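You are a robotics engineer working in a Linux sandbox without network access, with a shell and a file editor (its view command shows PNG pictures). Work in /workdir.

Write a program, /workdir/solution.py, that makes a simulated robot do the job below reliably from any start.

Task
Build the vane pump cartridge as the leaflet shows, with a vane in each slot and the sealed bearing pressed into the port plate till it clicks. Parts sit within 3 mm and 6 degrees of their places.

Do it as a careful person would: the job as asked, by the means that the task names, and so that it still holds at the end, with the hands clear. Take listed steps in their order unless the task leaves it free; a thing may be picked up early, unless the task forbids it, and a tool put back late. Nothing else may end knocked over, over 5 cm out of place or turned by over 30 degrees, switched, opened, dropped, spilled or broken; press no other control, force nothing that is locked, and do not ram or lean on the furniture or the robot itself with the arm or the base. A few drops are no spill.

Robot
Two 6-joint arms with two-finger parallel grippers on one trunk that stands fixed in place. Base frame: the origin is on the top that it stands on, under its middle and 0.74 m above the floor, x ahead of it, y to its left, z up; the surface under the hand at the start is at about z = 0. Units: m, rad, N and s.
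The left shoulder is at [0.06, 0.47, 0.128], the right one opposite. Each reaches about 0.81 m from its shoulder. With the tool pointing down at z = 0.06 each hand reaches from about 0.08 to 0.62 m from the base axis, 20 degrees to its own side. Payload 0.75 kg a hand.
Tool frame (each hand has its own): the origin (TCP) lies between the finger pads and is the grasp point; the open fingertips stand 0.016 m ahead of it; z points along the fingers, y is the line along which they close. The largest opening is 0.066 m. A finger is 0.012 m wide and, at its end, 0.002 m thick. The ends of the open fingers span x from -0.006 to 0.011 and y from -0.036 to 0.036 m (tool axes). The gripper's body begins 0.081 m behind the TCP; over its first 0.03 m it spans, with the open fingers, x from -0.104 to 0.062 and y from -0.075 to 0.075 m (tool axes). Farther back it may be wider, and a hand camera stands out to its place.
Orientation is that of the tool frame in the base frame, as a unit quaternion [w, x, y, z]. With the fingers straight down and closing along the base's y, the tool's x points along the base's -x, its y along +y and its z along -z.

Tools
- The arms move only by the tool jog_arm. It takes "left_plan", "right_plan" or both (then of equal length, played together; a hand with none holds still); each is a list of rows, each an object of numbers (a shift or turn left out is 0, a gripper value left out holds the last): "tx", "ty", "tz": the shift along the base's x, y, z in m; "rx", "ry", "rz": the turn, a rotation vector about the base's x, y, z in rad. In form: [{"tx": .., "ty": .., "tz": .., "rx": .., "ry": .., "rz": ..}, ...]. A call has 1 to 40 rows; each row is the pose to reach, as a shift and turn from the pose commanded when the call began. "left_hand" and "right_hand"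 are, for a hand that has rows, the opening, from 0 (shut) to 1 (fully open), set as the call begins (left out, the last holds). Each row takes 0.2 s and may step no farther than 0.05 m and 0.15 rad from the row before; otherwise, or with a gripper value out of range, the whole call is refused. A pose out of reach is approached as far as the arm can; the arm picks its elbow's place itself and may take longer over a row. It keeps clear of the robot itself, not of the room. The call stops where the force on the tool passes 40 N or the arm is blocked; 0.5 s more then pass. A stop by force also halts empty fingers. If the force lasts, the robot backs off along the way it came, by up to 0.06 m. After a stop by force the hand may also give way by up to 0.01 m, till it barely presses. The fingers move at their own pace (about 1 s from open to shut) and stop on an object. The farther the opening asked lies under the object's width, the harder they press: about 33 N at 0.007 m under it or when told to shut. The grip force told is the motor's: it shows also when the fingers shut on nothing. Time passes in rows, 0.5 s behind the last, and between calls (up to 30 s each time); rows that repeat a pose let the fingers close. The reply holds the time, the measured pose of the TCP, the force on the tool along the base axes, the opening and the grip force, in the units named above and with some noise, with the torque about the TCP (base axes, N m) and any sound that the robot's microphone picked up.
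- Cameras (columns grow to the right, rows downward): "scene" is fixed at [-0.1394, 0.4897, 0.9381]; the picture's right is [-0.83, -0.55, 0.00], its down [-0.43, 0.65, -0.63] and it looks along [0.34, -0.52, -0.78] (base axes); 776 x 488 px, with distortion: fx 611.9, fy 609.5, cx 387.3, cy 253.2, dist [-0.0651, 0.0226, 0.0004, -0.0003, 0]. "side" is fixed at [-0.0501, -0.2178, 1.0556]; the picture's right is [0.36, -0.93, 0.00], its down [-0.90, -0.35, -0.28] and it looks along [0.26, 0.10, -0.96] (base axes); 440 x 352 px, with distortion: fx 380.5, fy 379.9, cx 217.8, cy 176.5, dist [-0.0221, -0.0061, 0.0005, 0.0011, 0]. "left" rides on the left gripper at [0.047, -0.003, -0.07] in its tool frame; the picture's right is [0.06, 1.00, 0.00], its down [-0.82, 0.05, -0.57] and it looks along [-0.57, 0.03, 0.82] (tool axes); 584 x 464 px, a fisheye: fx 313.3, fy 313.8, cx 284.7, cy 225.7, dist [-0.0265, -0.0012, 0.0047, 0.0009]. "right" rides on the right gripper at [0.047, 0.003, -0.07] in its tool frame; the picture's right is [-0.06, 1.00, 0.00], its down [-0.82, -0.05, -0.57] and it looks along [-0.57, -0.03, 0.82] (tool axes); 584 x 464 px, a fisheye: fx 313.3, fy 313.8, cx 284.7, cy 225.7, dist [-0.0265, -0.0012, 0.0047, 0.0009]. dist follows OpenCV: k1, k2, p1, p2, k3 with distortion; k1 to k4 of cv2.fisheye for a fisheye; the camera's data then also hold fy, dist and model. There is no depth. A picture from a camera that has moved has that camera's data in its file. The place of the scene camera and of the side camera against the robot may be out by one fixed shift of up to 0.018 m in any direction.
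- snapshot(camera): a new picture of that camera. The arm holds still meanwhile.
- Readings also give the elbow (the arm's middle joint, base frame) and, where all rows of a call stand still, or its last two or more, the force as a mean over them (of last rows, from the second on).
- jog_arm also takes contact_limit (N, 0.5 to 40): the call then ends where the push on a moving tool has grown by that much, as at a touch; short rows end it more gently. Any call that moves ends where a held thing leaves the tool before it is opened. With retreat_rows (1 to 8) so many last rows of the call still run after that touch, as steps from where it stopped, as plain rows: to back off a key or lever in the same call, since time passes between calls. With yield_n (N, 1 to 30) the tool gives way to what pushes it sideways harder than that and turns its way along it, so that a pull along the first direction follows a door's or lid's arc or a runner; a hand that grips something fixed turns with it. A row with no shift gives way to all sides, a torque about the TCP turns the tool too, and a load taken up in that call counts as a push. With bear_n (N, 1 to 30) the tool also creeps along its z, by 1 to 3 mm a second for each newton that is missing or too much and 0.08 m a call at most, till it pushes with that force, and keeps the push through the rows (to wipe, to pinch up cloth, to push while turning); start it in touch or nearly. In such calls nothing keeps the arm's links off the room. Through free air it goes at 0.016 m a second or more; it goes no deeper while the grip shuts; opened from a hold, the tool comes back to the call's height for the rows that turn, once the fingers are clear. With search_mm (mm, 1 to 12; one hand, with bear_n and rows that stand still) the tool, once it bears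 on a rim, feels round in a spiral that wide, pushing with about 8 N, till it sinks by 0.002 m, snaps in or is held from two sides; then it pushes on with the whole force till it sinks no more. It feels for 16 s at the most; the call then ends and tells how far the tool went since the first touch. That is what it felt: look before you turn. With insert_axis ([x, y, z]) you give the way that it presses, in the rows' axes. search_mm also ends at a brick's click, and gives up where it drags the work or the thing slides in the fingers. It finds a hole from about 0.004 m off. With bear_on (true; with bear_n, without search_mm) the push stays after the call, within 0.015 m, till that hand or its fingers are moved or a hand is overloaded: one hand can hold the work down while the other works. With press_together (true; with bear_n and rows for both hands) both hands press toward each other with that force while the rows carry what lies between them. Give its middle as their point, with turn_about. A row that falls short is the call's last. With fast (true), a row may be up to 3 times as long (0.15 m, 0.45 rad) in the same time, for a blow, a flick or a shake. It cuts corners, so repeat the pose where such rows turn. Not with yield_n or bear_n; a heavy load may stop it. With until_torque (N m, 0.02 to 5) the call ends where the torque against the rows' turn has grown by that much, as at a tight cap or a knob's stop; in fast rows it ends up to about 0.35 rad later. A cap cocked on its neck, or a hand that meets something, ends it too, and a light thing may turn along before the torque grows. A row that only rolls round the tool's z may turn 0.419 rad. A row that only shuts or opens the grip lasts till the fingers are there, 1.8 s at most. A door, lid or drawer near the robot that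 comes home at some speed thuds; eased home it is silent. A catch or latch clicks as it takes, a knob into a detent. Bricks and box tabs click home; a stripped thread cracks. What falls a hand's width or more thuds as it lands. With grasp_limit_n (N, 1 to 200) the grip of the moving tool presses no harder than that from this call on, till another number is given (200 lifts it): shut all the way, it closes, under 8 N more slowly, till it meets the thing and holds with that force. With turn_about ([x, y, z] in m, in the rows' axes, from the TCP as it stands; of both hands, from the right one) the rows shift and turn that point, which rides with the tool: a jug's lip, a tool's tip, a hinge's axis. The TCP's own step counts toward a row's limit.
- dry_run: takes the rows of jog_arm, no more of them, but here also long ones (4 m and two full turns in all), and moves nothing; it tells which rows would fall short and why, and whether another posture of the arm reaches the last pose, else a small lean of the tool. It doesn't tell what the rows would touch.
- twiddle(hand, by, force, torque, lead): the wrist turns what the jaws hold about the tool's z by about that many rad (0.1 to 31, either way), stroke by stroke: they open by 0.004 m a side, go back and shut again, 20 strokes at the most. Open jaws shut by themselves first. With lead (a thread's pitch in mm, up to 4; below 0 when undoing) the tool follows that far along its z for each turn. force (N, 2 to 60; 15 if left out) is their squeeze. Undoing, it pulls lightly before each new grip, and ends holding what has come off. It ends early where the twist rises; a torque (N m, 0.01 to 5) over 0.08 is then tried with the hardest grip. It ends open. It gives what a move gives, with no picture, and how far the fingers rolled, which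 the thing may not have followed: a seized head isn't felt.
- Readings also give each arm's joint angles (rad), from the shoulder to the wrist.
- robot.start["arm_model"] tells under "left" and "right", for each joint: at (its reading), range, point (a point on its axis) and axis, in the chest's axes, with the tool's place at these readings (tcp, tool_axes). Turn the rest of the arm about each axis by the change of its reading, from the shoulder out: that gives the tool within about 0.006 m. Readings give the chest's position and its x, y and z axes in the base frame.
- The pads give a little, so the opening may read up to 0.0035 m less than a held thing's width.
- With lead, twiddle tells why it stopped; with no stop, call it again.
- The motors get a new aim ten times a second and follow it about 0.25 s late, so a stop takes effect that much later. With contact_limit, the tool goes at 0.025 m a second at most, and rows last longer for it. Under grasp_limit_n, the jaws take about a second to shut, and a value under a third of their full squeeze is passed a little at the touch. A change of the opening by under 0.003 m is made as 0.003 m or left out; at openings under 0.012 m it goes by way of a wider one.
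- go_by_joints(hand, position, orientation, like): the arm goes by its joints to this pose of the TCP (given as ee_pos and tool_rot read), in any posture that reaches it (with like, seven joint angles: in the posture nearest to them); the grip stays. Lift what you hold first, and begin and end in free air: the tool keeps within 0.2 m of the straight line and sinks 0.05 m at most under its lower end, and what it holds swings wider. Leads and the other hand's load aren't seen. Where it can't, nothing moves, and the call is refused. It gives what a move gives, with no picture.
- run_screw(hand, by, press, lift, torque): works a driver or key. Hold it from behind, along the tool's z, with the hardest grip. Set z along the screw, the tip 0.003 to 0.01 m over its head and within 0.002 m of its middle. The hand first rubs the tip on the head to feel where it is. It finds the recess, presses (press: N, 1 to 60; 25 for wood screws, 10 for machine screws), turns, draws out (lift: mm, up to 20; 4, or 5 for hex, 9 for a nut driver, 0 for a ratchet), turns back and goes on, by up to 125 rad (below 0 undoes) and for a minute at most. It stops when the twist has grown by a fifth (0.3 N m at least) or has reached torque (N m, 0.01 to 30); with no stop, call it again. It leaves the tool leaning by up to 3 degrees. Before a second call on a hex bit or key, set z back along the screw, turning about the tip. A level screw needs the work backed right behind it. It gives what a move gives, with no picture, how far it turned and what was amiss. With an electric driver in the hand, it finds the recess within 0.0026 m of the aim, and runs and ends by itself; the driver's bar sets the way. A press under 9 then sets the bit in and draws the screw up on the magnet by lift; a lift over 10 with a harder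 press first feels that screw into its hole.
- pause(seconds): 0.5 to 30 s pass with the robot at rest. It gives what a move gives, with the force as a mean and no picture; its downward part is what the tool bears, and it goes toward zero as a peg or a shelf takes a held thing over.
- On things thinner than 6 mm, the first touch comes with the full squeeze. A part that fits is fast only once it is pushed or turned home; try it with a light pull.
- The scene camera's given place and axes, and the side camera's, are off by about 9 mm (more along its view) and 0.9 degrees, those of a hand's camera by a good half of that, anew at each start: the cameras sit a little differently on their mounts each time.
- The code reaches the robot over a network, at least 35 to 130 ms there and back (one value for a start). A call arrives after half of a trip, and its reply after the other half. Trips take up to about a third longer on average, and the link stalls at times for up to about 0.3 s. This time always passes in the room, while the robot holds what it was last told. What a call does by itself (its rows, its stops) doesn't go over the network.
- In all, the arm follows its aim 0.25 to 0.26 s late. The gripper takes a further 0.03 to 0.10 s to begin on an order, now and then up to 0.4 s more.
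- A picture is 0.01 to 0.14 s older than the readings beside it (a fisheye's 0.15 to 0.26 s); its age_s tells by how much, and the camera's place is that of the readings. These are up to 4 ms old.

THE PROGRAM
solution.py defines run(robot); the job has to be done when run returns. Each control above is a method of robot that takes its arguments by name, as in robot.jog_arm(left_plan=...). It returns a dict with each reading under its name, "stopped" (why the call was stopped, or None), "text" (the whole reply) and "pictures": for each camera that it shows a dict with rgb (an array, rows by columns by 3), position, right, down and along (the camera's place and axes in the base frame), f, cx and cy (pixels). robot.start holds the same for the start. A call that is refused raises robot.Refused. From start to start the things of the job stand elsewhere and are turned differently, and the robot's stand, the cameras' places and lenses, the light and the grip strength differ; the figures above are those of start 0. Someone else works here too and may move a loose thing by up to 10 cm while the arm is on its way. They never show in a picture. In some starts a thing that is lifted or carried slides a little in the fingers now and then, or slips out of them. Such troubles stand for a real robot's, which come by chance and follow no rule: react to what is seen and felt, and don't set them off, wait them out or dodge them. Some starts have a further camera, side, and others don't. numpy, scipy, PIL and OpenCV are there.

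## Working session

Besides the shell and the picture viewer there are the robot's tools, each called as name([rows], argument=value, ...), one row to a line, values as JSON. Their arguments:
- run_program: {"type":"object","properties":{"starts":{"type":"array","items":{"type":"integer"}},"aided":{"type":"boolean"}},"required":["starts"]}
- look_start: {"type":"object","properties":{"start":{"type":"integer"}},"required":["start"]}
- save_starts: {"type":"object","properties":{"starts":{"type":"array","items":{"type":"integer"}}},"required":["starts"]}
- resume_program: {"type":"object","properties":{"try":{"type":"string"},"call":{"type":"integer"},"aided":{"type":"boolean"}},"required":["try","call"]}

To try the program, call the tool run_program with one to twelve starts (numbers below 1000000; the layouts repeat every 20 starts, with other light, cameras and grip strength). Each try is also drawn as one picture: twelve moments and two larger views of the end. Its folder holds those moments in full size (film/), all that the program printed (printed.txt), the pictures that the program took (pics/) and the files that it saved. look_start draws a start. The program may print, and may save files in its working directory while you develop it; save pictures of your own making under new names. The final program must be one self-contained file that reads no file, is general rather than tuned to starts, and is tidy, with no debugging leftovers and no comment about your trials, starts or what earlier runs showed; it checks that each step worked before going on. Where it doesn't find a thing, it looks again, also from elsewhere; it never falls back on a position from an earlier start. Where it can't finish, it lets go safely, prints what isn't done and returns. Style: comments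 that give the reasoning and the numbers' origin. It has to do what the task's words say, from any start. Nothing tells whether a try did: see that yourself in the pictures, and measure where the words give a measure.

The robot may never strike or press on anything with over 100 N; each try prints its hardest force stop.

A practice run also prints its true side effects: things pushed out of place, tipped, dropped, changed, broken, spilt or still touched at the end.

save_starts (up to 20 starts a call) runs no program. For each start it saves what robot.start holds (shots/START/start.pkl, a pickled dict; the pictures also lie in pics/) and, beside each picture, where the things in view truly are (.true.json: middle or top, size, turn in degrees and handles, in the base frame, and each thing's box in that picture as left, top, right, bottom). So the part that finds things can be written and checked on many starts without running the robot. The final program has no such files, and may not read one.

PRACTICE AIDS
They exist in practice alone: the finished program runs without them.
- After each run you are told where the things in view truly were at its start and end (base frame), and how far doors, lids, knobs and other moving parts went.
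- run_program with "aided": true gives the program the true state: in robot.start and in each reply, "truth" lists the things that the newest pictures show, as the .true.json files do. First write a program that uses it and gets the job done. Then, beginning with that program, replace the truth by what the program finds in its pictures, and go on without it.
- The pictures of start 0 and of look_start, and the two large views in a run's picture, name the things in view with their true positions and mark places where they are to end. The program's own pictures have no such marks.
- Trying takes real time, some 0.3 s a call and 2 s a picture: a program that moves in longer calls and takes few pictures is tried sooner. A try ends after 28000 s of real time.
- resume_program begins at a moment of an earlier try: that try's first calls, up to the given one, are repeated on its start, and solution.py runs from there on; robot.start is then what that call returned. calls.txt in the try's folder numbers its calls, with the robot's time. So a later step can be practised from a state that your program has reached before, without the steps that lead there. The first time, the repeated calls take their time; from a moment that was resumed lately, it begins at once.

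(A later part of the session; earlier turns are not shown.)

```bash
cd /workdir; cat dev/p4_survey.py dev/p5_plan.py
```

```text
# --------------------------------------------------------------------------------------
# Finding the things, and calibrating the arms on them
# --------------------------------------------------------------------------------------

# How far the entries of Arm.errors are expected to lie from zero: joint offsets, the give of
# four joints (per N m), and the tool's own place.
ERROR_SPREAD = np.r_[np.full(6, 2 * DEG), np.array([0.3, 0.3, 1, 1]) * DEG, np.full(3, 3 * MM), np.full(3, 0.5 * DEG)]


def guesses_round(model, T):
    """T and its turns about the model's axis that a search on the plan can't tell from it."""
    if model.disc:
        return turned(T, model.period, 7.5)
    return [T, T @ spin(np.pi / 2)] if model is FIXTURE else [T]


def agreed(views, model, T, others, slack):
    """Fits a guess in the nearest views that show much of it; the best fit comes first."""
    fits = []
    for view in sorted(views, key=lambda v: norm(v.T[:3, 3] - T[:3, 3])):
        P, _, _ = visible_edges(view, model, T, others)
        if len(P) > 0.4 * len(model.edges) and norm(view.T[:3, 3] - T[:3, 3]) < 0.55 and len(fits) < 4:
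            fits.append(fit_roughly(view, model, [T] if fits else guesses_round(model, T), others, slack))
            T = fits[0].T
    return sorted(fits, key=lambda f: -f.score)


def fit_roughly(view, model, guesses, others, slack):
    """slack: 1 where the arm is calibrated (good to 8 mm and 2 degrees), 3 before that."""
    spread = slack * np.array([8, 8, 6, 2, 2, 3])
    found = fit_best(view, model, guesses, spread, round(5000 * slack * MM / norm(view.T[:3, 3] - guesses[0][:3, 3])), others)
    return fit(view, model, found.T, spread, others, reach=10) if slack > 1 else found


def search(views, model, others=(), slack=1):
    """The fits of the likeliest place of a thing, best first; none if it isn't in the views.

    A place's merit is the sum of its scores over what chance gives, so a look-alike that
    fits from one side only loses.
    """
    best, best_fits = 0.2, []
    for rest in model.rests:
        candidates = sorted((c for view in views for c in view.plan().search(model, rest, 2, others)), key=lambda c: -c[0])
        tried = []
        for _, T in candidates:
            if len(tried) < 3 and all(norm(T[:3, 3] - t[:3, 3]) > 0.02 for t in tried):
                tried.append(T)
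                fits = agreed(views, model, T, others, slack)
                merit = sum(f.score - 0.4 for f in fits)
                log('   ', '%.2f merit %.2f' % (_, merit), T[:3, 3] / MM, ['%.2f' % f.score for f in fits])
                if merit > best:
                    best, best_fits = merit, fits
    return best_fits


def find_leaflet(views):
    """The leaflet's pose to about 12 mm: where it is brighter inside its outline than outside."""
    up = LEAFLET_SLOPE / norm(LEAFLET_SLOPE)
    rim = [(t * LEAFLET_SLOPE + [0, y, 0], up * (1 - 2 * t)) for t in (0, 1) for y in np.linspace(-190, 190, 6)]
    rim += [(t * LEAFLET_SLOPE + [0, 210 * s, 0], np.array([0, -s, 0])) for t in (0.1, 0.35, 0.6, 0.85) for s in (1, -1)]
    pairs = np.array([[point + s * 12 * inward for point, inward in rim] for s in (1, -1)]) * MM
    spots = np.stack(np.meshgrid(np.arange(0.35, 0.75, 0.012), np.arange(-0.5, 0.5, 0.012), 0), -1).reshape(-1, 3)
    yaws = np.arange(-30, 31, 3) * DEG
    score = np.zeros((len(yaws), len(spots)))
    for view in views:
        paper = cv2.morphologyEx(view.channels[..., 0], cv2.MORPH_CLOSE, np.ones((7, 7)))      # without the print
        for k, yaw in enumerate(yaws):
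            P = apply(inverse(view.T), apply(spin(yaw), pairs)[:, :, None] + spots).astype(np.float32)
            uv = view.project(P).astype(np.float32)
            inner, outer = (cv2.remap(paper, at[..., 0], at[..., 1], cv2.INTER_NEAREST) + 1 for at in uv)
            score[k] += (np.clip(inner / outer - 1, -0.25, 0.25) * view.sees(uv).all(0)).sum(0)
    k, j = np.unravel_index(score.argmax(), score.shape)
    log('leaflet', score.max(), spots[j], yaws[k] / DEG)
    return pose(None, spots[j]) @ spin(yaws[k])


def calibrate(arms, sightings):
    """Fits both arms' errors so that each thing stands flat on the bench, in one place for
    all views.  sightings: for each model, its fits."""
    terms = []
    for k, (model, fits) in enumerate(sightings.items()):
        for f in fits:
            R, p = f.seen[:3, :3], f.seen[:3, 3]
            apart = yaw_of(fits[0].T) - yaw_of(f.T)
            seen = f.seen @ spin(apart - wrap(apart, model.period))
            carry = np.block([[R, np.cross(p, R.T).T], [np.zeros((3, 3)), R]])
            # On top of the fit's own scatter: play in the joints, and 0.4 % of the distance.
            scatter = carry @ np.linalg.inv(f.information) @ carry.T + np.diag((UNITS * np.repeat([0.3, 0.12], 3)) ** 2)
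            scatter[:3, :3] += np.outer(p, p) * 0.004 ** 2
            terms.append((k, f.view, seen, np.linalg.inv(np.linalg.cholesky(scatter))))
    views = {view for _, view, _, _ in terms}
    first = np.array([[*fits[0].T[:2, 3], yaw_of(fits[0].T)] for fits in sightings.values()])

    def unpack(x):
        return dict(zip(arms, x[:32].reshape(2, 16) * ERROR_SPREAD)), first + x[32:].reshape(-1, 3) * 0.01

    def misfit(x):
        errors, places = unpack(x)
        cameras = {view: view.arm.tool_at(view.q, errors[view.arm]) @ view.arm.mount for view in views}
        things = [inverse(shift(*p[:2]) @ spin(p[2])) for p in places]
        return np.concatenate([x[:32]] + [W @ untwist(seen @ things[k] @ cameras[view]) for k, view, seen, W in terms])

    start = np.r_[np.concatenate([arm.errors / ERROR_SPREAD for arm in arms]), np.zeros(first.size)]
    solved = least_squares(misfit, start, loss="soft_l1", f_scale=2.0, max_nfev=15)
    errors, places = unpack(solved.x)
    log('calibrated', len(terms), 'rms %.2f' % np.sqrt(np.mean(solved.fun[32:] ** 2)), 'prior %.1f' % (solved.fun[:32] ** 2).sum())
    for arm in arms:
        arm.errors = errors[arm]
    return {model: shift(*p[:2]) @ spin(p[2]) for model, p in zip(sightings, places)}


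# --------------------------------------------------------------------------------------
# Choosing the arm and the grasp
# --------------------------------------------------------------------------------------

class Thing:
    def __init__(self, name, model, T):
        self.name, self.model, self.T = name, model, T


class Grasp:
    """A way to hold a part (mm and degrees in the part's frame).

    The fingers close across width at the point at, their tips down to the height floor, and
    stand gap clear of it on either side when open.  The hand is turned by yaw, and leans about
    its closing line: towards its camera for a lean below zero.
    """

    def __init__(self, at, floor, width, gap, yaw, lean, cost):
        pad = shift(*(TIP - [0, 0, 7 * MM]))            # the pads' middle, which the hand leans about
        height = floor + 7 * np.cos(lean * DEG) + 5 * abs(np.sin(lean * DEG))
        self.tool = shift(at[0] * MM, at[1] * MM, height * MM) @ spin(yaw * DEG) @ pitch(lean * DEG) @ DOWN @ inverse(pad)
        self.width, self.opening, self.cost = width, width + 2 * gap, cost


def all_grasps():
    leans = [(lean, (lean / 20) ** 2) for lean in (-35, -28, -20, -10, 0, 10, 20)]
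    around = range(0, 360, 15)
    grasps = {model: [Grasp((0, 0), floor, width, gap, yaw, lean, cost) for yaw in around for lean, cost in leans]
              for model, floor, width, gap in ((ROTOR, 48, 12, 10), (PLATE, PLATE_H + 1.5, 36, 7), (BEARING, 3, 28, 8))}
    # The ring is wider than the hand opens, so it is taken by its wall, best where both of
    # the wall's faces are parallel: on the axes of its oval bore.
    grasps[RING] = []
    for a in np.array(around) * DEG:
        bore = 1 / np.hypot(np.cos(a) / 29.05, np.sin(a) / 32.8)
        at = (42 + bore) / 2 * np.array([np.cos(a), np.sin(a)])
        grasps[RING] += [Grasp(at, 5, 42 - bore, 8, a / DEG + side, lean, 2 * cost + 2 * abs(np.sin(2 * a)))
                         for side in (90, -90) for lean, cost in leans]
    # A vane's +x side goes outwards: with the camera there, and leaning that way, the shaft
    # neither hides the slot nor meets the fingers.
    grasps[VANE] = [Grasp((0, 0), 14, VANE_T, 5, 180, lean, ((lean + 12) / 15) ** 2) for lean in range(-35, 21, 5)]
    return {model: sorted((g for g in some if hand_clearance(apply(inverse(g.tool), model.cloud), g.opening) > 1),
                          key=lambda g: g.cost) for model, some in grasps.items()}


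def hand_clearance(points, opening):
    """How far (mm) the nearest of the points (m, in the tool's frame) is from the hand.  The
    body and the camera get 8 mm extra, for the arm's errors of angle."""
    x, y, back = points[:, 0] / MM, abs(points[:, 1]) / MM, 16 - points[:, 2] / MM
    out = y - opening / 2
    fingers = np.max([-back, -2.4 - 0.36 * back - x, x - np.interp(back, [0, 33, 42], [7.7, 14.3, 24]),
                      0.09 * np.minimum(back, 40) - out, out - np.interp(back, [0, 33, 42], [2.2, 16.7, 30])], 0)
    body = np.max([97 - back, -104 - x, x - 62, y - 75], 0) - 8
    camera = np.max([72 - back, 25 - x, x - 78, y - 32], 0) - 8
    return np.min([fingers, body, camera], initial=99)


HAND_CORNERS = np.array([(x, s * y, z) for x, y, z in ((-104, 75, -81), (62, 75, -81), (78, 32, -56)) for s in (1, -1)]) * MM


def strain(arm, tool, grasp, rise, cloud):
    """The cost of working at that tool pose and up to rise (mm) above; infinite if the arm
    can't, or if the hand would touch the bench or a point of the cloud."""
    top = shift(z=rise * MM) @ tool
    if not (arm.reaches(top) and arm.reaches(tool)) or apply(tool, HAND_CORNERS)[:, 2].min() < 0.02:
        return np.inf
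    near = apply(inverse(tool), cloud[np.linalg.norm(cloud - tool[:3, 3], axis=1) < 0.25])
    room = min(hand_clearance(near, opening) for opening in (grasp.width, grasp.opening))
    if room < 1:
        return np.inf
    # A nearly straight elbow or wrist follows less well.
    return (max(arm.stretch(top) - 0.55, 0) / 0.02) ** 2 + 8 * max(0.7 - arm.joints_for(tool)[4], 0) + 0.5 * max(6 - room, 0)


def alike(model, T):
    """The poses in which a part looks as it does in T."""
    return [T @ spin(a) for a in np.arange(0, 2 * np.pi - 1e-6, model.period or 15 * DEG)]


class Way:
    """An arm's way to carry a part from the pose start to the pose end."""

    def __init__(self, arm, grasp, start, end, cost):
        self.arm, self.grasp, self.start, self.end, self.cost = arm, grasp, start, end, cost


def holds(arms, model, poses, rise, cloud):
    """All (cost, arm, grasp, pose) that are possible at one of the poses, cheapest first."""
    tried = [(g.cost + strain(arm, T @ g.tool, g, rise, cloud), arm, g, T) for arm in arms for g in GRASPS[model] for T in poses]
    return sorted((h for h in tried if h[0] < np.inf), key=lambda h: h[0])


def direct_way(model, start, endings, cloud):
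    """The cheapest way from start to one of the endings (see holds) in one grasp, or None."""
    best = None
    for cost, arm, grasp, end in endings:
        if best and cost >= best.cost - 0.3:
            break
        for T in alike(model, start):
            total = cost + strain(arm, T @ grasp.tool, grasp, PICK_RISE, cloud)
            if total < (best.cost if best else np.inf):
                best = Way(arm, grasp, T, end, total)
    return best


def way_to_the_bench(model, beginnings, endings, spots, cloud):
    """The way from one of the beginnings to one of the spots from which there is a direct way
    on to one of the endings, or None."""
    best = None
    for extra, spot in spots:
        if best and extra >= best.cost - beginnings[0][0] - endings[0][0] - 1:
            break
        for end in turned(spot, 2 * np.pi, 30):
            first = min(((cost + strain(arm, end @ g.tool, g, PICK_RISE, cloud), arm, g, T) for cost, arm, g, T in beginnings[:3]),
                        key=lambda h: h[0])
            onward = first[0] < np.inf and direct_way(model, end, endings[:3], cloud)
            if onward and extra + first[0] + onward.cost < (best.cost if best else np.inf):
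                best = Way(*first[1:], end, extra + first[0] + onward.cost)
    return best


def free_spots(model, things, near):
    """Free places on the bench for a part, with their cost, cheapest first."""
    taken = np.vstack([t.model.cloud[:, :] @ t.T[:3, :3].T + t.T[:3, 3] for t in things])[:, :2]
    spots = []
    for x in np.arange(0.12, 0.46, 0.02):
        for y in np.arange(-0.3, 0.31, 0.02):
            room = np.linalg.norm(taken - [x, y], axis=1).min() - model.high[0] * MM
            if room > 0.035 and not any(t.model.covers(apply(inverse(t.T), [x, y, 0]) / MM) for t in things):
                spots.append((10 * norm(near[:2] - [x, y]) + 50 * max(0.06 - room, 0), shift(x, y)))
    return sorted(spots, key=lambda s: s[0])


PICK_RISE = 45          # mm: the hand comes down on a part from this high
GRASPS = all_grasps()
```

```bash
cd /workdir; cat dev/p6_job.py dev/rec.py dev/mk.sh dev/see.py dev/dv.py dev/replay.py
```

```text
# --------------------------------------------------------------------------------------
# The job
# --------------------------------------------------------------------------------------

CARRY = 0.125           # things travel this high: the finished cartridge is 108 mm tall
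# Where the right hand looks over the bench from: x, y, and its yaw and lean in degrees.
STATIONS = [(0.28, -0.44, 90, 0), (0.28, -0.27, 90, 0), (0.2, -0.16, 15, -20), (0.28, -0.1, 90, 0)]
NAMES = {RACK: "vane rack", BLOCK: "rotor block", PLATE: "port plate", RING: "cam ring", ROTOR: "rotor", BEARING: "bearing"}


class Setback(Exception):
    """A step went wrong in a way that starting it afresh may mend."""


class Seat:
    """Where a part goes (mm): its height over the bench when seated; and, counted from there,
    the heights at which it meets its fit, at which it is let go, and at which it may swing."""

    def __init__(self, height, entry, release, clear):
        self.height, self.entry, self.release, self.clear = height, entry, release, clear


SEATS = {
    RING: Seat(DECK, PIN_TOP - DECK, 0, 68),
    ROTOR: Seat(DECK - STUB, RING_H, 0, 57),
    VANE: Seat(DECK, VANE_H, 12, 67),
    PLATE: Seat(DECK + RING_H, SHAFT_TOP - ROTOR_FACE, 0, 67),
    BEARING: Seat(DECK + RING_H + SEAT_FLOOR, SHAFT_TOP - ROTOR_FACE - PLATE_H - 8, 4, 53),
}
VANE_R = 21.4           # midway between the slot's inner end and the ring's wall


def levelled(T):
    """T set upright, if it is nearly so."""
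    return pose(spin(yaw_of(T))[:3, :3], T[:3, 3]) if tilt_of(T) < 10 * DEG else T


class Job:
    def __init__(self, robot):
        self.robot = robot
        self.arms = [Arm(robot, side) for side in ("right", "left")]
        self.things = [Thing("mast", MAST, np.eye(4))]
        self.stack = []                 # the fixture and what is seated on it
        self.racked = []                # the rack and the vanes still in it
        self.busy = None                # the arm that is out over the bench

    def thing(self, model):
        return next((t for t in self.things if t.model is model), None)

    def others(self, *but):
        return [(t.model, t.T) for t in self.things if t not in but]

    def near(self, T, *but):
        return [(model, where) for model, where in self.others(*but) if norm(where[:2, 3] - T[:2, 3]) < 0.2]

    def cloud(self, *but):
        return np.vstack([apply(T, model.cloud) for model, T in self.others(*but)])

    # ---- the arms take turns

    def park(self, arm):
        arm.travel(shift(0.3, arm.shoulder[1], 0.27) @ DOWN, 0.2)

    def use(self, arm):
        if self.busy not in (None, arm):
            self.park(self.busy)
        self.busy = arm

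    # ---- the survey

    def sweep(self, arm):
        self.use(arm)
        views = []
        for x, y, yaw, lean in STATIONS:
            arm.travel(shift(x, y * arm.sense, 0.28) @ spin(yaw * arm.sense * DEG) @ pitch(lean * DEG) @ DOWN, 0.2)
            views.append(arm.look())
        return views

    def circle_fixture(self, arm, T):
        """Fits of the fixture from four sides, in the postures in which the arm will work."""
        fits = []
        middle = np.r_[T[:2, 3], DECK * MM]
        heading = np.arctan2(*(middle - arm.shoulder)[1::-1])
        for aside, lean, distance in ((45, -4, 0.22), (0, 6, 0.2), (-45, -4, 0.22), (0, -29, 0.25)):
            poses = [arm.facing(middle, heading + arm.sense * aside * DEG, (lean - more) * DEG, distance + 0.002 * more)
                     for more in range(0, 45, 5)]
            goal = next((p for p in poses if arm.reaches(p) and p[2, 3] > 0.135), None)
            if goal is not None and arm.travel(goal, CARRY):
                fits.append(fit_roughly(arm.look(), FIXTURE, [T], (), 3))
        return fits

    def survey(self):
        # The arms may start close together over the middle, so both draw back first.
        for arm in self.arms:
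            arm.take_command()
            self.park(arm)
            log('mount', arm.find_mount(), arm.mount[:3, 3] / MM)
        views, sightings = [], {FIXTURE: []}
        for arm in self.arms:
            own = self.sweep(arm)
            fits = search(own, FIXTURE, slack=3)
            sightings[FIXTURE] += [f for f in fits + self.circle_fixture(arm, fits[0].T) if f.score > 0.6]
            views += own

        def recalibrate():
            places = calibrate(self.arms, sightings)
            for view in {*views, *(f.view for fits in sightings.values() for f in fits)}:
                view.stand_at(view.arm.tool_at(view.q) @ view.arm.mount)
            return places

        self.stack = [Thing("fixture", FIXTURE, recalibrate()[FIXTURE])]
        self.things += self.stack + [Thing("leaflet", LEAFLET, find_leaflet(views))]
        # The ring's outline also fits the plate, so the plate is taken out of the search first.
        best = {}
        for model, name in NAMES.items():
            fits = search(views, model, self.others())
            log(name, ['%.2f' % f.score for f in fits])
            if fits:
                best[model] = fits[0]
                self.things.append(Thing(name, model, fits[0].T))
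                if model not in (ROTOR, BEARING) and fits[0].score > 0.6:
                    sightings[model] = [f for f in fits if f.score > 0.6]
        places = recalibrate()
        for thing in self.things:
            if thing.model in places or thing.model in best:
                thing.T = places[thing.model] if thing.model in places else levelled(best[thing.model].T)
            log(thing.name, untwist(thing.T) / UNITS)
        rack = self.thing(RACK)
        vanes = [Thing("vane", VANE, rack.T @ shift((k - 2.5) * RACK_PITCH * MM, 0, RACK_FLOOR * MM) @ spin(np.pi / 2))
                 for k in range(6)]
        self.racked = [rack] + sorted(vanes, key=lambda t: t.T[1, 3])
        self.things += self.racked[1:]

    # ---- measuring close up

    def sight(self, view, things, spread, reach, hidden_by=(), least=0.5):
        """Measures where a thing, or a group of them, stands now; False if it isn't there."""
        first = things[0]
        model = Group(things) if len(things) > 1 else first.model
        others = self.near(first.T, *things) + list(hidden_by)
        guess = levelled(first.T)
        if reach:
            found = fit_best(view, model, [guess], spread, reach, others)
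        else:
            found = fit(view, model, first.T, spread, others, reach=4, prior=guess)
        log('  sight', first.name, len(things), 'score %.2f n %d' % (found.score, found.count), untwist(inverse(first.T) @ found.T) / UNITS, 'tilt %.1f' % (tilt_of(found.T) / DEG))
        show(view, model, found.T, others)
        if found.score < least or found.count < 25:
            return False
        change = found.T @ inverse(first.T)
        for thing in things:
            thing.T = change @ thing.T
        return True

    def sight_held(self, view, thing, held):
        """The pose of the part in the tool's frame, measured anew."""
        tool = view.T @ inverse(view.arm.mount)
        found = fit(view, thing.model, tool @ held, (1.5, 1.5, 1.5, 2, 2, 2), reach=8)
        log('  held', thing.name, 'score %.2f n %d' % (found.score, found.count), untwist(inverse(tool @ held) @ found.T) / UNITS, 'w %.1f' % view.opening)
        show(view, thing.model, found.T)
        return inverse(tool) @ found.T

    # ---- picking up

    def pick(self, thing, way):
        """Takes the part; gives its pose in the tool's frame."""
        arm, grasp = way.arm, way.grasp
        self.use(arm)
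        thing.T = way.start
        arm.grip(grasp.opening)
        tool = thing.T @ grasp.tool
        arm.travel(tool @ shift(z=(CARRY + 0.01 - apply(tool, TIP)[2]) / tool[2, 2]), CARRY)
        view = arm.look()
        if thing in self.racked and not self.sight(view, self.racked, (6, 6, 5, 1, 1, 2), 22):
            raise Setback("the rack is not where it was")
        if not self.sight(view, [thing], (6, 6, 4, 1, 1, 3), 6 if thing in self.racked else 25):
            raise Setback(f"the {thing.name} is not where it was")
        for k in range(6):
            above = 0 if k else 20
            arm.land(shift(z=above * MM) @ levelled(thing.T) @ grasp.tool, PICK_RISE - above if k < 2 else 30)
            if not self.sight(arm.look(), [thing], (2, 2, 2, 1, 1, 2), 10):
                raise Setback(f"the {thing.name} is not where it was")
            off = untwist(inverse(levelled(thing.T) @ grasp.tool) @ arm.tool) / UNITS
            log(' pick off', off)
            if k and np.all(abs(off) < [1.0, 0.7, 1.2, 2, 2, 2]):
                break
        held = inverse(arm.tool) @ thing.T
        arm.grip(0, rows=7)
        log(' closed', arm.opening, arm.reply[arm.side + '_grip_force'], arm.reply[arm.side + '_force'])
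        if abs(arm.opening - grasp.width) > 4:
            raise Setback(f"the fingers missed the {thing.name}")
        if thing in self.racked:
            self.racked.remove(thing)
        self.things.remove(thing)
        arm.glide(24, hold=0)
        arm.move(shift(z=0.03) @ arm.target, step=0.015)
        log(' lifted', arm.opening, arm.reply[arm.side + '_force'])
        return self.sight_held(arm.look(), thing, held)

    # ---- setting down

    def sink(self, arm, depth):
        """Goes down by depth (mm); gives how much of that the hand failed to make."""
        before = arm.tool
        arm.glide(-depth)
        short = depth - (before[2, 3] - arm.tool[2, 3]) / MM
        log('  sink', depth, 'short %.1f' % short, 'side', (arm.tool - before)[:2, 3] / MM, arm.reply[arm.side + '_force'])
        return short

    def let_go(self, arm, thing, grasp, T):
        arm.grip(grasp.opening)
        thing.T = T
        self.things.append(thing)
        arm.lead = np.zeros(6)
        arm.glide(32, hold=0)

    def set_down(self, thing, way, held):
        arm = way.arm
        goal = way.end @ inverse(held)
        arm.travel(shift(z=PICK_RISE * MM) @ goal, CARRY + 0.02)
        held = self.sight_held(arm.look(), thing, held)
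        arm.land(shift(z=12 * MM) @ way.end @ inverse(held), 30)
        short = 0
        for _ in range(6):
            short += self.sink(arm, 4)
            if short > 2.5:
                break
        self.let_go(arm, thing, way.grasp, levelled(arm.tool @ held))
        arm.move(shift(z=0.02) @ arm.target)
        self.sight(arm.look(), [thing], (2, 2, 2, 1, 1, 2), 10)

    def insert(self, thing, way, held):
        arm, seat = way.arm, SEATS[thing.model]
        base = self.thing(ROTOR) if thing.model is VANE else self.stack[0]
        place = inverse(base.T) @ shift(z=-seat.release * MM) @ way.end

        def over(height):
            return base.T @ place @ shift(z=height * MM) @ inverse(held)

        def measure(spread, reach):
            view = arm.look()
            now = self.sight_held(view, thing, held)
            cover = [(thing.model, arm.tool @ now)]
            self.sight(view, self.stack, spread, reach, cover)
            if thing.model is VANE:
                self.sight(view, [base], (0.5, 0.5, 0.2, 0.1, 0.1, 2), 0, cover, least=0.4)
            return now

        hang = apply(arm.tool, TIP)[2] - (arm.tool @ held)[2, 3]
        first = over(max(seat.clear, CARRY / MM - seat.height))
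        if thing.model in (RING, PLATE):
            side = first[:3, 1] * np.sign(first[:3, 1] @ (arm.shoulder - first[:3, 3]))
            first = pose(None, 0.07 * side) @ first
        arm.travel(first, CARRY + hang)
        held = measure((3, 3, 3, 0.7, 0.7, 1.5), 12)
        for k in range(8):
            height = seat.entry + (3 if k else 13)
            arm.land(over(height), seat.clear - height)
            held = measure((0.7, 0.7, 0.7, 0.3, 0.3, 0.4), 0)
            off = untwist(inverse(base.T @ place @ shift(z=height * MM)) @ arm.tool @ held) / UNITS
            log(' seat off', off)
            if k and np.all(abs(off) < [0.6, 0.45, 2, 1, 1, 0.8]):
                break
        short = self.sink(arm, 8)
        short += self.sink(arm, 4)
        show(arm.look(), thing.model, arm.tool @ held)
        if short < 3:
            short += self.sink(arm, height + off[2] - 12 - seat.release + (0 if thing.model is VANE else 3))
        log(' at', untwist(inverse(base.T @ place) @ arm.tool @ held) / UNITS)
        show(arm.look(), thing.model, arm.tool @ held)
        self.let_go(arm, thing, way.grasp, base.T @ place)
        arm.move(shift(z=0.015) @ arm.target)
        view = arm.look()
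        self.sight(view, self.stack, (2, 2, 2, 0.5, 0.5, 1), 6)
        self.sight(view, [thing], (1, 1, 3, 1, 1, 3), 0)
        log(' seated', untwist(inverse(base.T @ place) @ thing.T) / UNITS)
        thing.T = base.T @ place if thing.model is not ROTOR else levelled(thing.T)
        self.stack.append(thing)

    # ---- the steps

    def places_for(self, model):
        """The poses at which a part of that kind is let go."""
        seat = SEATS[model]
        if model is VANE:
            slots = [T @ shift(VANE_R * MM, 0, STUB * MM) for T in alike(ROTOR, self.thing(ROTOR).T)]
            places = [T for T in slots if all(norm(T[:3, 3] - t.T[:3, 3]) > 0.01 for t in self.stack if t.model is VANE)]
        else:
            # On the leaflet the rotor's slots stand at 30 degrees to the line of the pins.
            places = [self.stack[0].T @ shift(z=seat.height * MM) @ spin(30 * DEG if model is ROTOR else 0)]
        return [shift(z=seat.release * MM) @ T for T in places]

    def fit_part(self, thing):
        model, seat = thing.model, SEATS[thing.model]
        for _ in range(2):
            cloud = self.cloud(thing)
            endings = holds(self.arms, model, self.places_for(model), seat.clear - seat.release, cloud)
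            way = direct_way(model, thing.T, endings, cloud)
            if way:
                log('=== direct', thing.name, way.arm.side, 'lean %.0f cost %.1f' % (np.arcsin(way.grasp.tool[2, 0]) / DEG, way.cost))
                return self.insert(thing, way, self.pick(thing, way))
            beginnings = holds(self.arms, model, alike(model, thing.T)[:2], PICK_RISE, cloud)
            spots = free_spots(model, [t for t in self.things if t is not thing], self.stack[0].T[:3, 3])
            way = way_to_the_bench(model, beginnings, endings, spots, cloud)
            log('=== relay', thing.name, way.arm.side, way.end[:2, 3])
            self.set_down(thing, way, self.pick(thing, way))


def run(robot):
    job = Job(robot)
    job.survey()
    for thing in [job.thing(RING), job.thing(ROTOR), *job.racked[1:], job.thing(PLATE), job.thing(BEARING)]:
        job.fit_part(thing)
    job.use(None)


# ---- DEV ONLY: recorder
import pickle as _pickle, time as _time, builtins as _b
np.set_printoptions(suppress=True, precision=2, linewidth=170)
_LOG = open('log.txt', 'w')
def log(*a):
    _b.print('[%d]' % len(_REC.calls), *a, file=_LOG, flush=True)
_SHOWN = []
def show(view, model, T, others=()):
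    _SHOWN.append((len(_REC.calls), view.arm.side, visible_edges(view, model, T, others)[1].astype(np.float32)))
def _strip(r):
    r = dict(r)
    if 'pictures' in r:
        r['pictures'] = {c: {k: v for k, v in p.items() if k != 'rgb'} for c, p in r['pictures'].items()}
    return r
class _Recorder:
    def __init__(self, robot):
        self._r = robot; self.start = robot.start; self.Refused = robot.Refused; self.calls = []
    def __getattr__(self, name):
        def call(**kw):
            try:
                r = getattr(self._r, name)(**kw)
            except self.Refused as e:
                self.calls.append((name, kw, str(e))); log('REFUSED', name, e); raise
            self.calls.append((name, kw, _strip(r)))
            odd = [k for k in r if 'reach' in k or 'sound' in k or 'hear' in k]
            if r.get('stopped') or odd: log('NOTE', name, r.get('stopped'), [(k, r[k]) for k in odd])
            return r
        return call
_run = run
def run(robot):
    global _REC
    _REC = _Recorder(robot)
    t = _time.process_time()
    try:
        _run(_REC)
    finally:
        log('cpu', _time.process_time() - t)
        _pickle.dump((_strip(robot.start), _REC.calls), open('rec.pkl', 'wb')); _pickle.dump(_SHOWN, open('shown.pkl', 'wb'))
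cd /workdir/dev; cat p1_geom.py p2_vision.py p3_arm.py p4_survey.py p5_plan.py p6_job.py rec.py > ../solution.py; python3 -m py_compile ../solution.py; python3 -m pyflakes ../solution.py 2>/dev/null
# usage: see.py run call[,call..] [scale] [half] [cols] [raw]
import sys,pickle,glob,cv2,numpy as np
from mont import mont
d=glob.glob(f'/workdir/runs/{sys.argv[1]}*')[0]; calls=[int(c) for c in sys.argv[2].split(',')]
sc=float(sys.argv[3]) if len(sys.argv)>3 else 1; half=int(sys.argv[4]) if len(sys.argv)>4 else 0; cols=int(sys.argv[5]) if len(sys.argv)>5 else min(3,len(calls))
S=pickle.load(open(d+'/shown.pkl','rb')); ims=[]
from replay import picfiles
PF=picfiles(d)
for c in calls:
    f=PF[c]
    im=cv2.imread(f); im=(255*(im/255.)**.75).astype(np.uint8); im=cv2.resize(im,None,fx=sc,fy=sc,interpolation=cv2.INTER_CUBIC); U=[u for n,s,u in S if n==c and len(u)]
    if len(sys.argv)<=6:
        for k,u in enumerate(U):
            for p in u: cv2.circle(im,tuple(np.round((p+.5)*sc-.5).astype(int)),1 if sc>2 else 0,[(0,0,255),(255,0,255),(0,255,255),(255,255,0)][k%4],-1)
    if half:
        u=min(U,key=lambda u:np.ptp(u,axis=0).max()) if U else np.array([[292,232]]); m=np.round((u.min(0)+u.max(0))/2*sc).astype(int); H=int(half*sc)
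        im=cv2.copyMakeBorder(im,H,H,H,H,cv2.BORDER_CONSTANT)[m[1]:m[1]+2*H,m[0]:m[0]+2*H]
    im=cv2.rotate(im,cv2.ROTATE_180); cv2.putText(im,str(c),(4,16),0,.55,(0,255,255),1); ims.append(im)
mont(ims,cols=cols,rot=False)
im=cv2.imread('/tmp/a.png')
if im.shape[1]>1400: k=1400/im.shape[1]; cv2.imwrite('/tmp/a.png',cv2.resize(im,None,fx=k,fy=k,interpolation=cv2.INTER_AREA))
import pickle, json, glob, time, os
for _f in ('p1_geom','p2_vision','p3_arm','p4_survey','p5_plan','p6_job'):
    _p=f'/workdir/dev/{_f}.py'
    if os.path.exists(_p): exec(compile(open(_p).read(),_p,'exec'))
from mont import mont
log=print
np.set_printoptions(suppress=True,precision=2,linewidth=170)
def start(i): return pickle.load(open(f'/workdir/shots/{i}/start.pkl','rb'))
def truth(i):
    th={}
    for f in glob.glob(f'/workdir/shots/{i}/pics/*.true.json'):
        for t in json.load(open(f))['things']: th[(t['name'],tuple(t['centre']))]=t
    return list(th.values())
def overlay(v,items,sc=2,half=None,others=()):
    im=cv2.resize(v.rgb[...,::-1],None,fx=sc,fy=sc,interpolation=cv2.INTER_CUBIC); U=[]
    for k,(m,T) in enumerate(items):
        P,uv,n=visible_edges(v,m,T,[o for o in list(items)+list(others) if o[1] is not T]); U.append(uv)
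        for p in uv: cv2.circle(im,tuple(np.round((p+.5)*sc-.5).astype(int)),1,[(0,0,255),(255,0,255),(0,255,255),(255,255,0)][k%4],-1)
    if half:
        uv=U[0] if len(U[0]) else np.array([[292,232]]); c=np.round((uv.min(0)+uv.max(0))/2*sc).astype(int); H=half*sc
        im=cv2.copyMakeBorder(im,H,H,H,H,cv2.BORDER_CONSTANT)[c[1]:c[1]+2*H,c[0]:c[0]+2*H]
    return im
FX={0:(.24,0),3:(.24,0),5:(.24,-.1),11:(.29,-.05),13:(.24,.05),15:(.24,.1),19:(.29,.1),9:(.29,.15),12:(.29,.15),16:(.29,.15),17:(.29,.15),18:(.29,.15)}
class R0: start=None
def load(f,arm=None):
    d=pickle.load(open(f,'rb'))
    if arm is None:
        if R0.start is None: R0.start=start(0)
        arm=Arm(R0,d['side'])
    v=View(d['picture']); arm.mount=d['mount']; v.q,v.opening=d['q'],d['opening']; v.T=arm.tool_at(v.q)@arm.mount; v.free=arm.unhidden(v); v.arm=arm; return v
def bundle(build,p0,views,poses,free,rounds=(3,2,1.5),others=None):
    """refine params 'free' of build(p) and per-view poses"""
    p=dict(p0); poses=list(poses)
    for r in rounds:
        m=build(p); data=[]
        for i,(v,T) in enumerate(zip(views,poses)):
            eye=inverse(inverse(v.T)@T)[:3,3]/MM; E=m.outline(eye)
            P,uv,n=visible_edges(v,m,T,others[i] if others else ())
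            idx=np.array([np.argmin(((E[:,:3]*MM-x)**2).sum(1)) for x in P]); off,w=v.nearest_edges(uv,n,r)
            data.append((v,inverse(v.T)@T,eye,idx,n,(uv*n).sum(1)+off,w))
        def res(x):
            q=dict(p); q.update({k:p[k]+x[i] for i,k in enumerate(free)}); mm=build(q); o=len(free)
            return np.concatenate([((v.project(apply(C@twist(x[o+6*i:o+6*i+6]*np.repeat([MM,DEG],3)),mm.outline(eye)[idx,:3]*MM))*n).sum(1)-t)*w for i,(v,C,eye,idx,n,t,w) in enumerate(data)]+[x[:o]*.1])
        s=least_squares(res,np.zeros(len(free)+6*len(views)),loss='cauchy',f_scale=.5,max_nfev=8)
        p.update({k:p[k]+s.x[i] for i,k in enumerate(free)}); o=len(free)
        poses=[T@twist(s.x[o+6*i:o+6*i+6]*np.repeat([MM,DEG],3)) for i,T in enumerate(poses)]
        print('cost %.1f'%s.cost,{k:round(float(p[k]),2) for k in free})
    return p,poses
import glob,pickle,cv2
def picfiles(d):
    start,calls=pickle.load(open(d+'/rec.pkl','rb'))
    fs=sorted([f for f in glob.glob(d+'/pics/*.png') if not f.split('/')[-1].startswith('000_')],key=lambda f:int(f.split('/')[-1].split('_')[0]))
    ks=[k+1 for k,c in enumerate(calls) if c[0]=='snapshot']
    assert len(fs)==len(ks),(len(fs),len(ks))
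    return dict(zip(ks,fs))
def aims(d,A):
    """per call: side, list of commanded poses, reply"""
    import numpy as np
    from dv import pose,rot,Rotation
    start,calls=pickle.load(open(d+'/rec.pkl','rb')); aim={}; out={}
    for k,(n,kw,r) in enumerate(calls):
        if n=='go_by_joints':
            w,x,y,z=kw['orientation']; aim[kw['hand']]=pose(Rotation.from_quat([x,y,z,w]).as_matrix(),kw['position'])
        if n=='jog_arm':
            s='left' if 'left_plan' in kw else 'right'
            rows=[pose(rot([p['rx'],p['ry'],p['rz']])@aim[s][:3,:3],aim[s][:3,3]+[p['tx'],p['ty'],p['tz']]) for p in kw[s+'_plan']]
            aim[s]=rows[-1]; out[k+1]=(s,rows,r)
    return out
```

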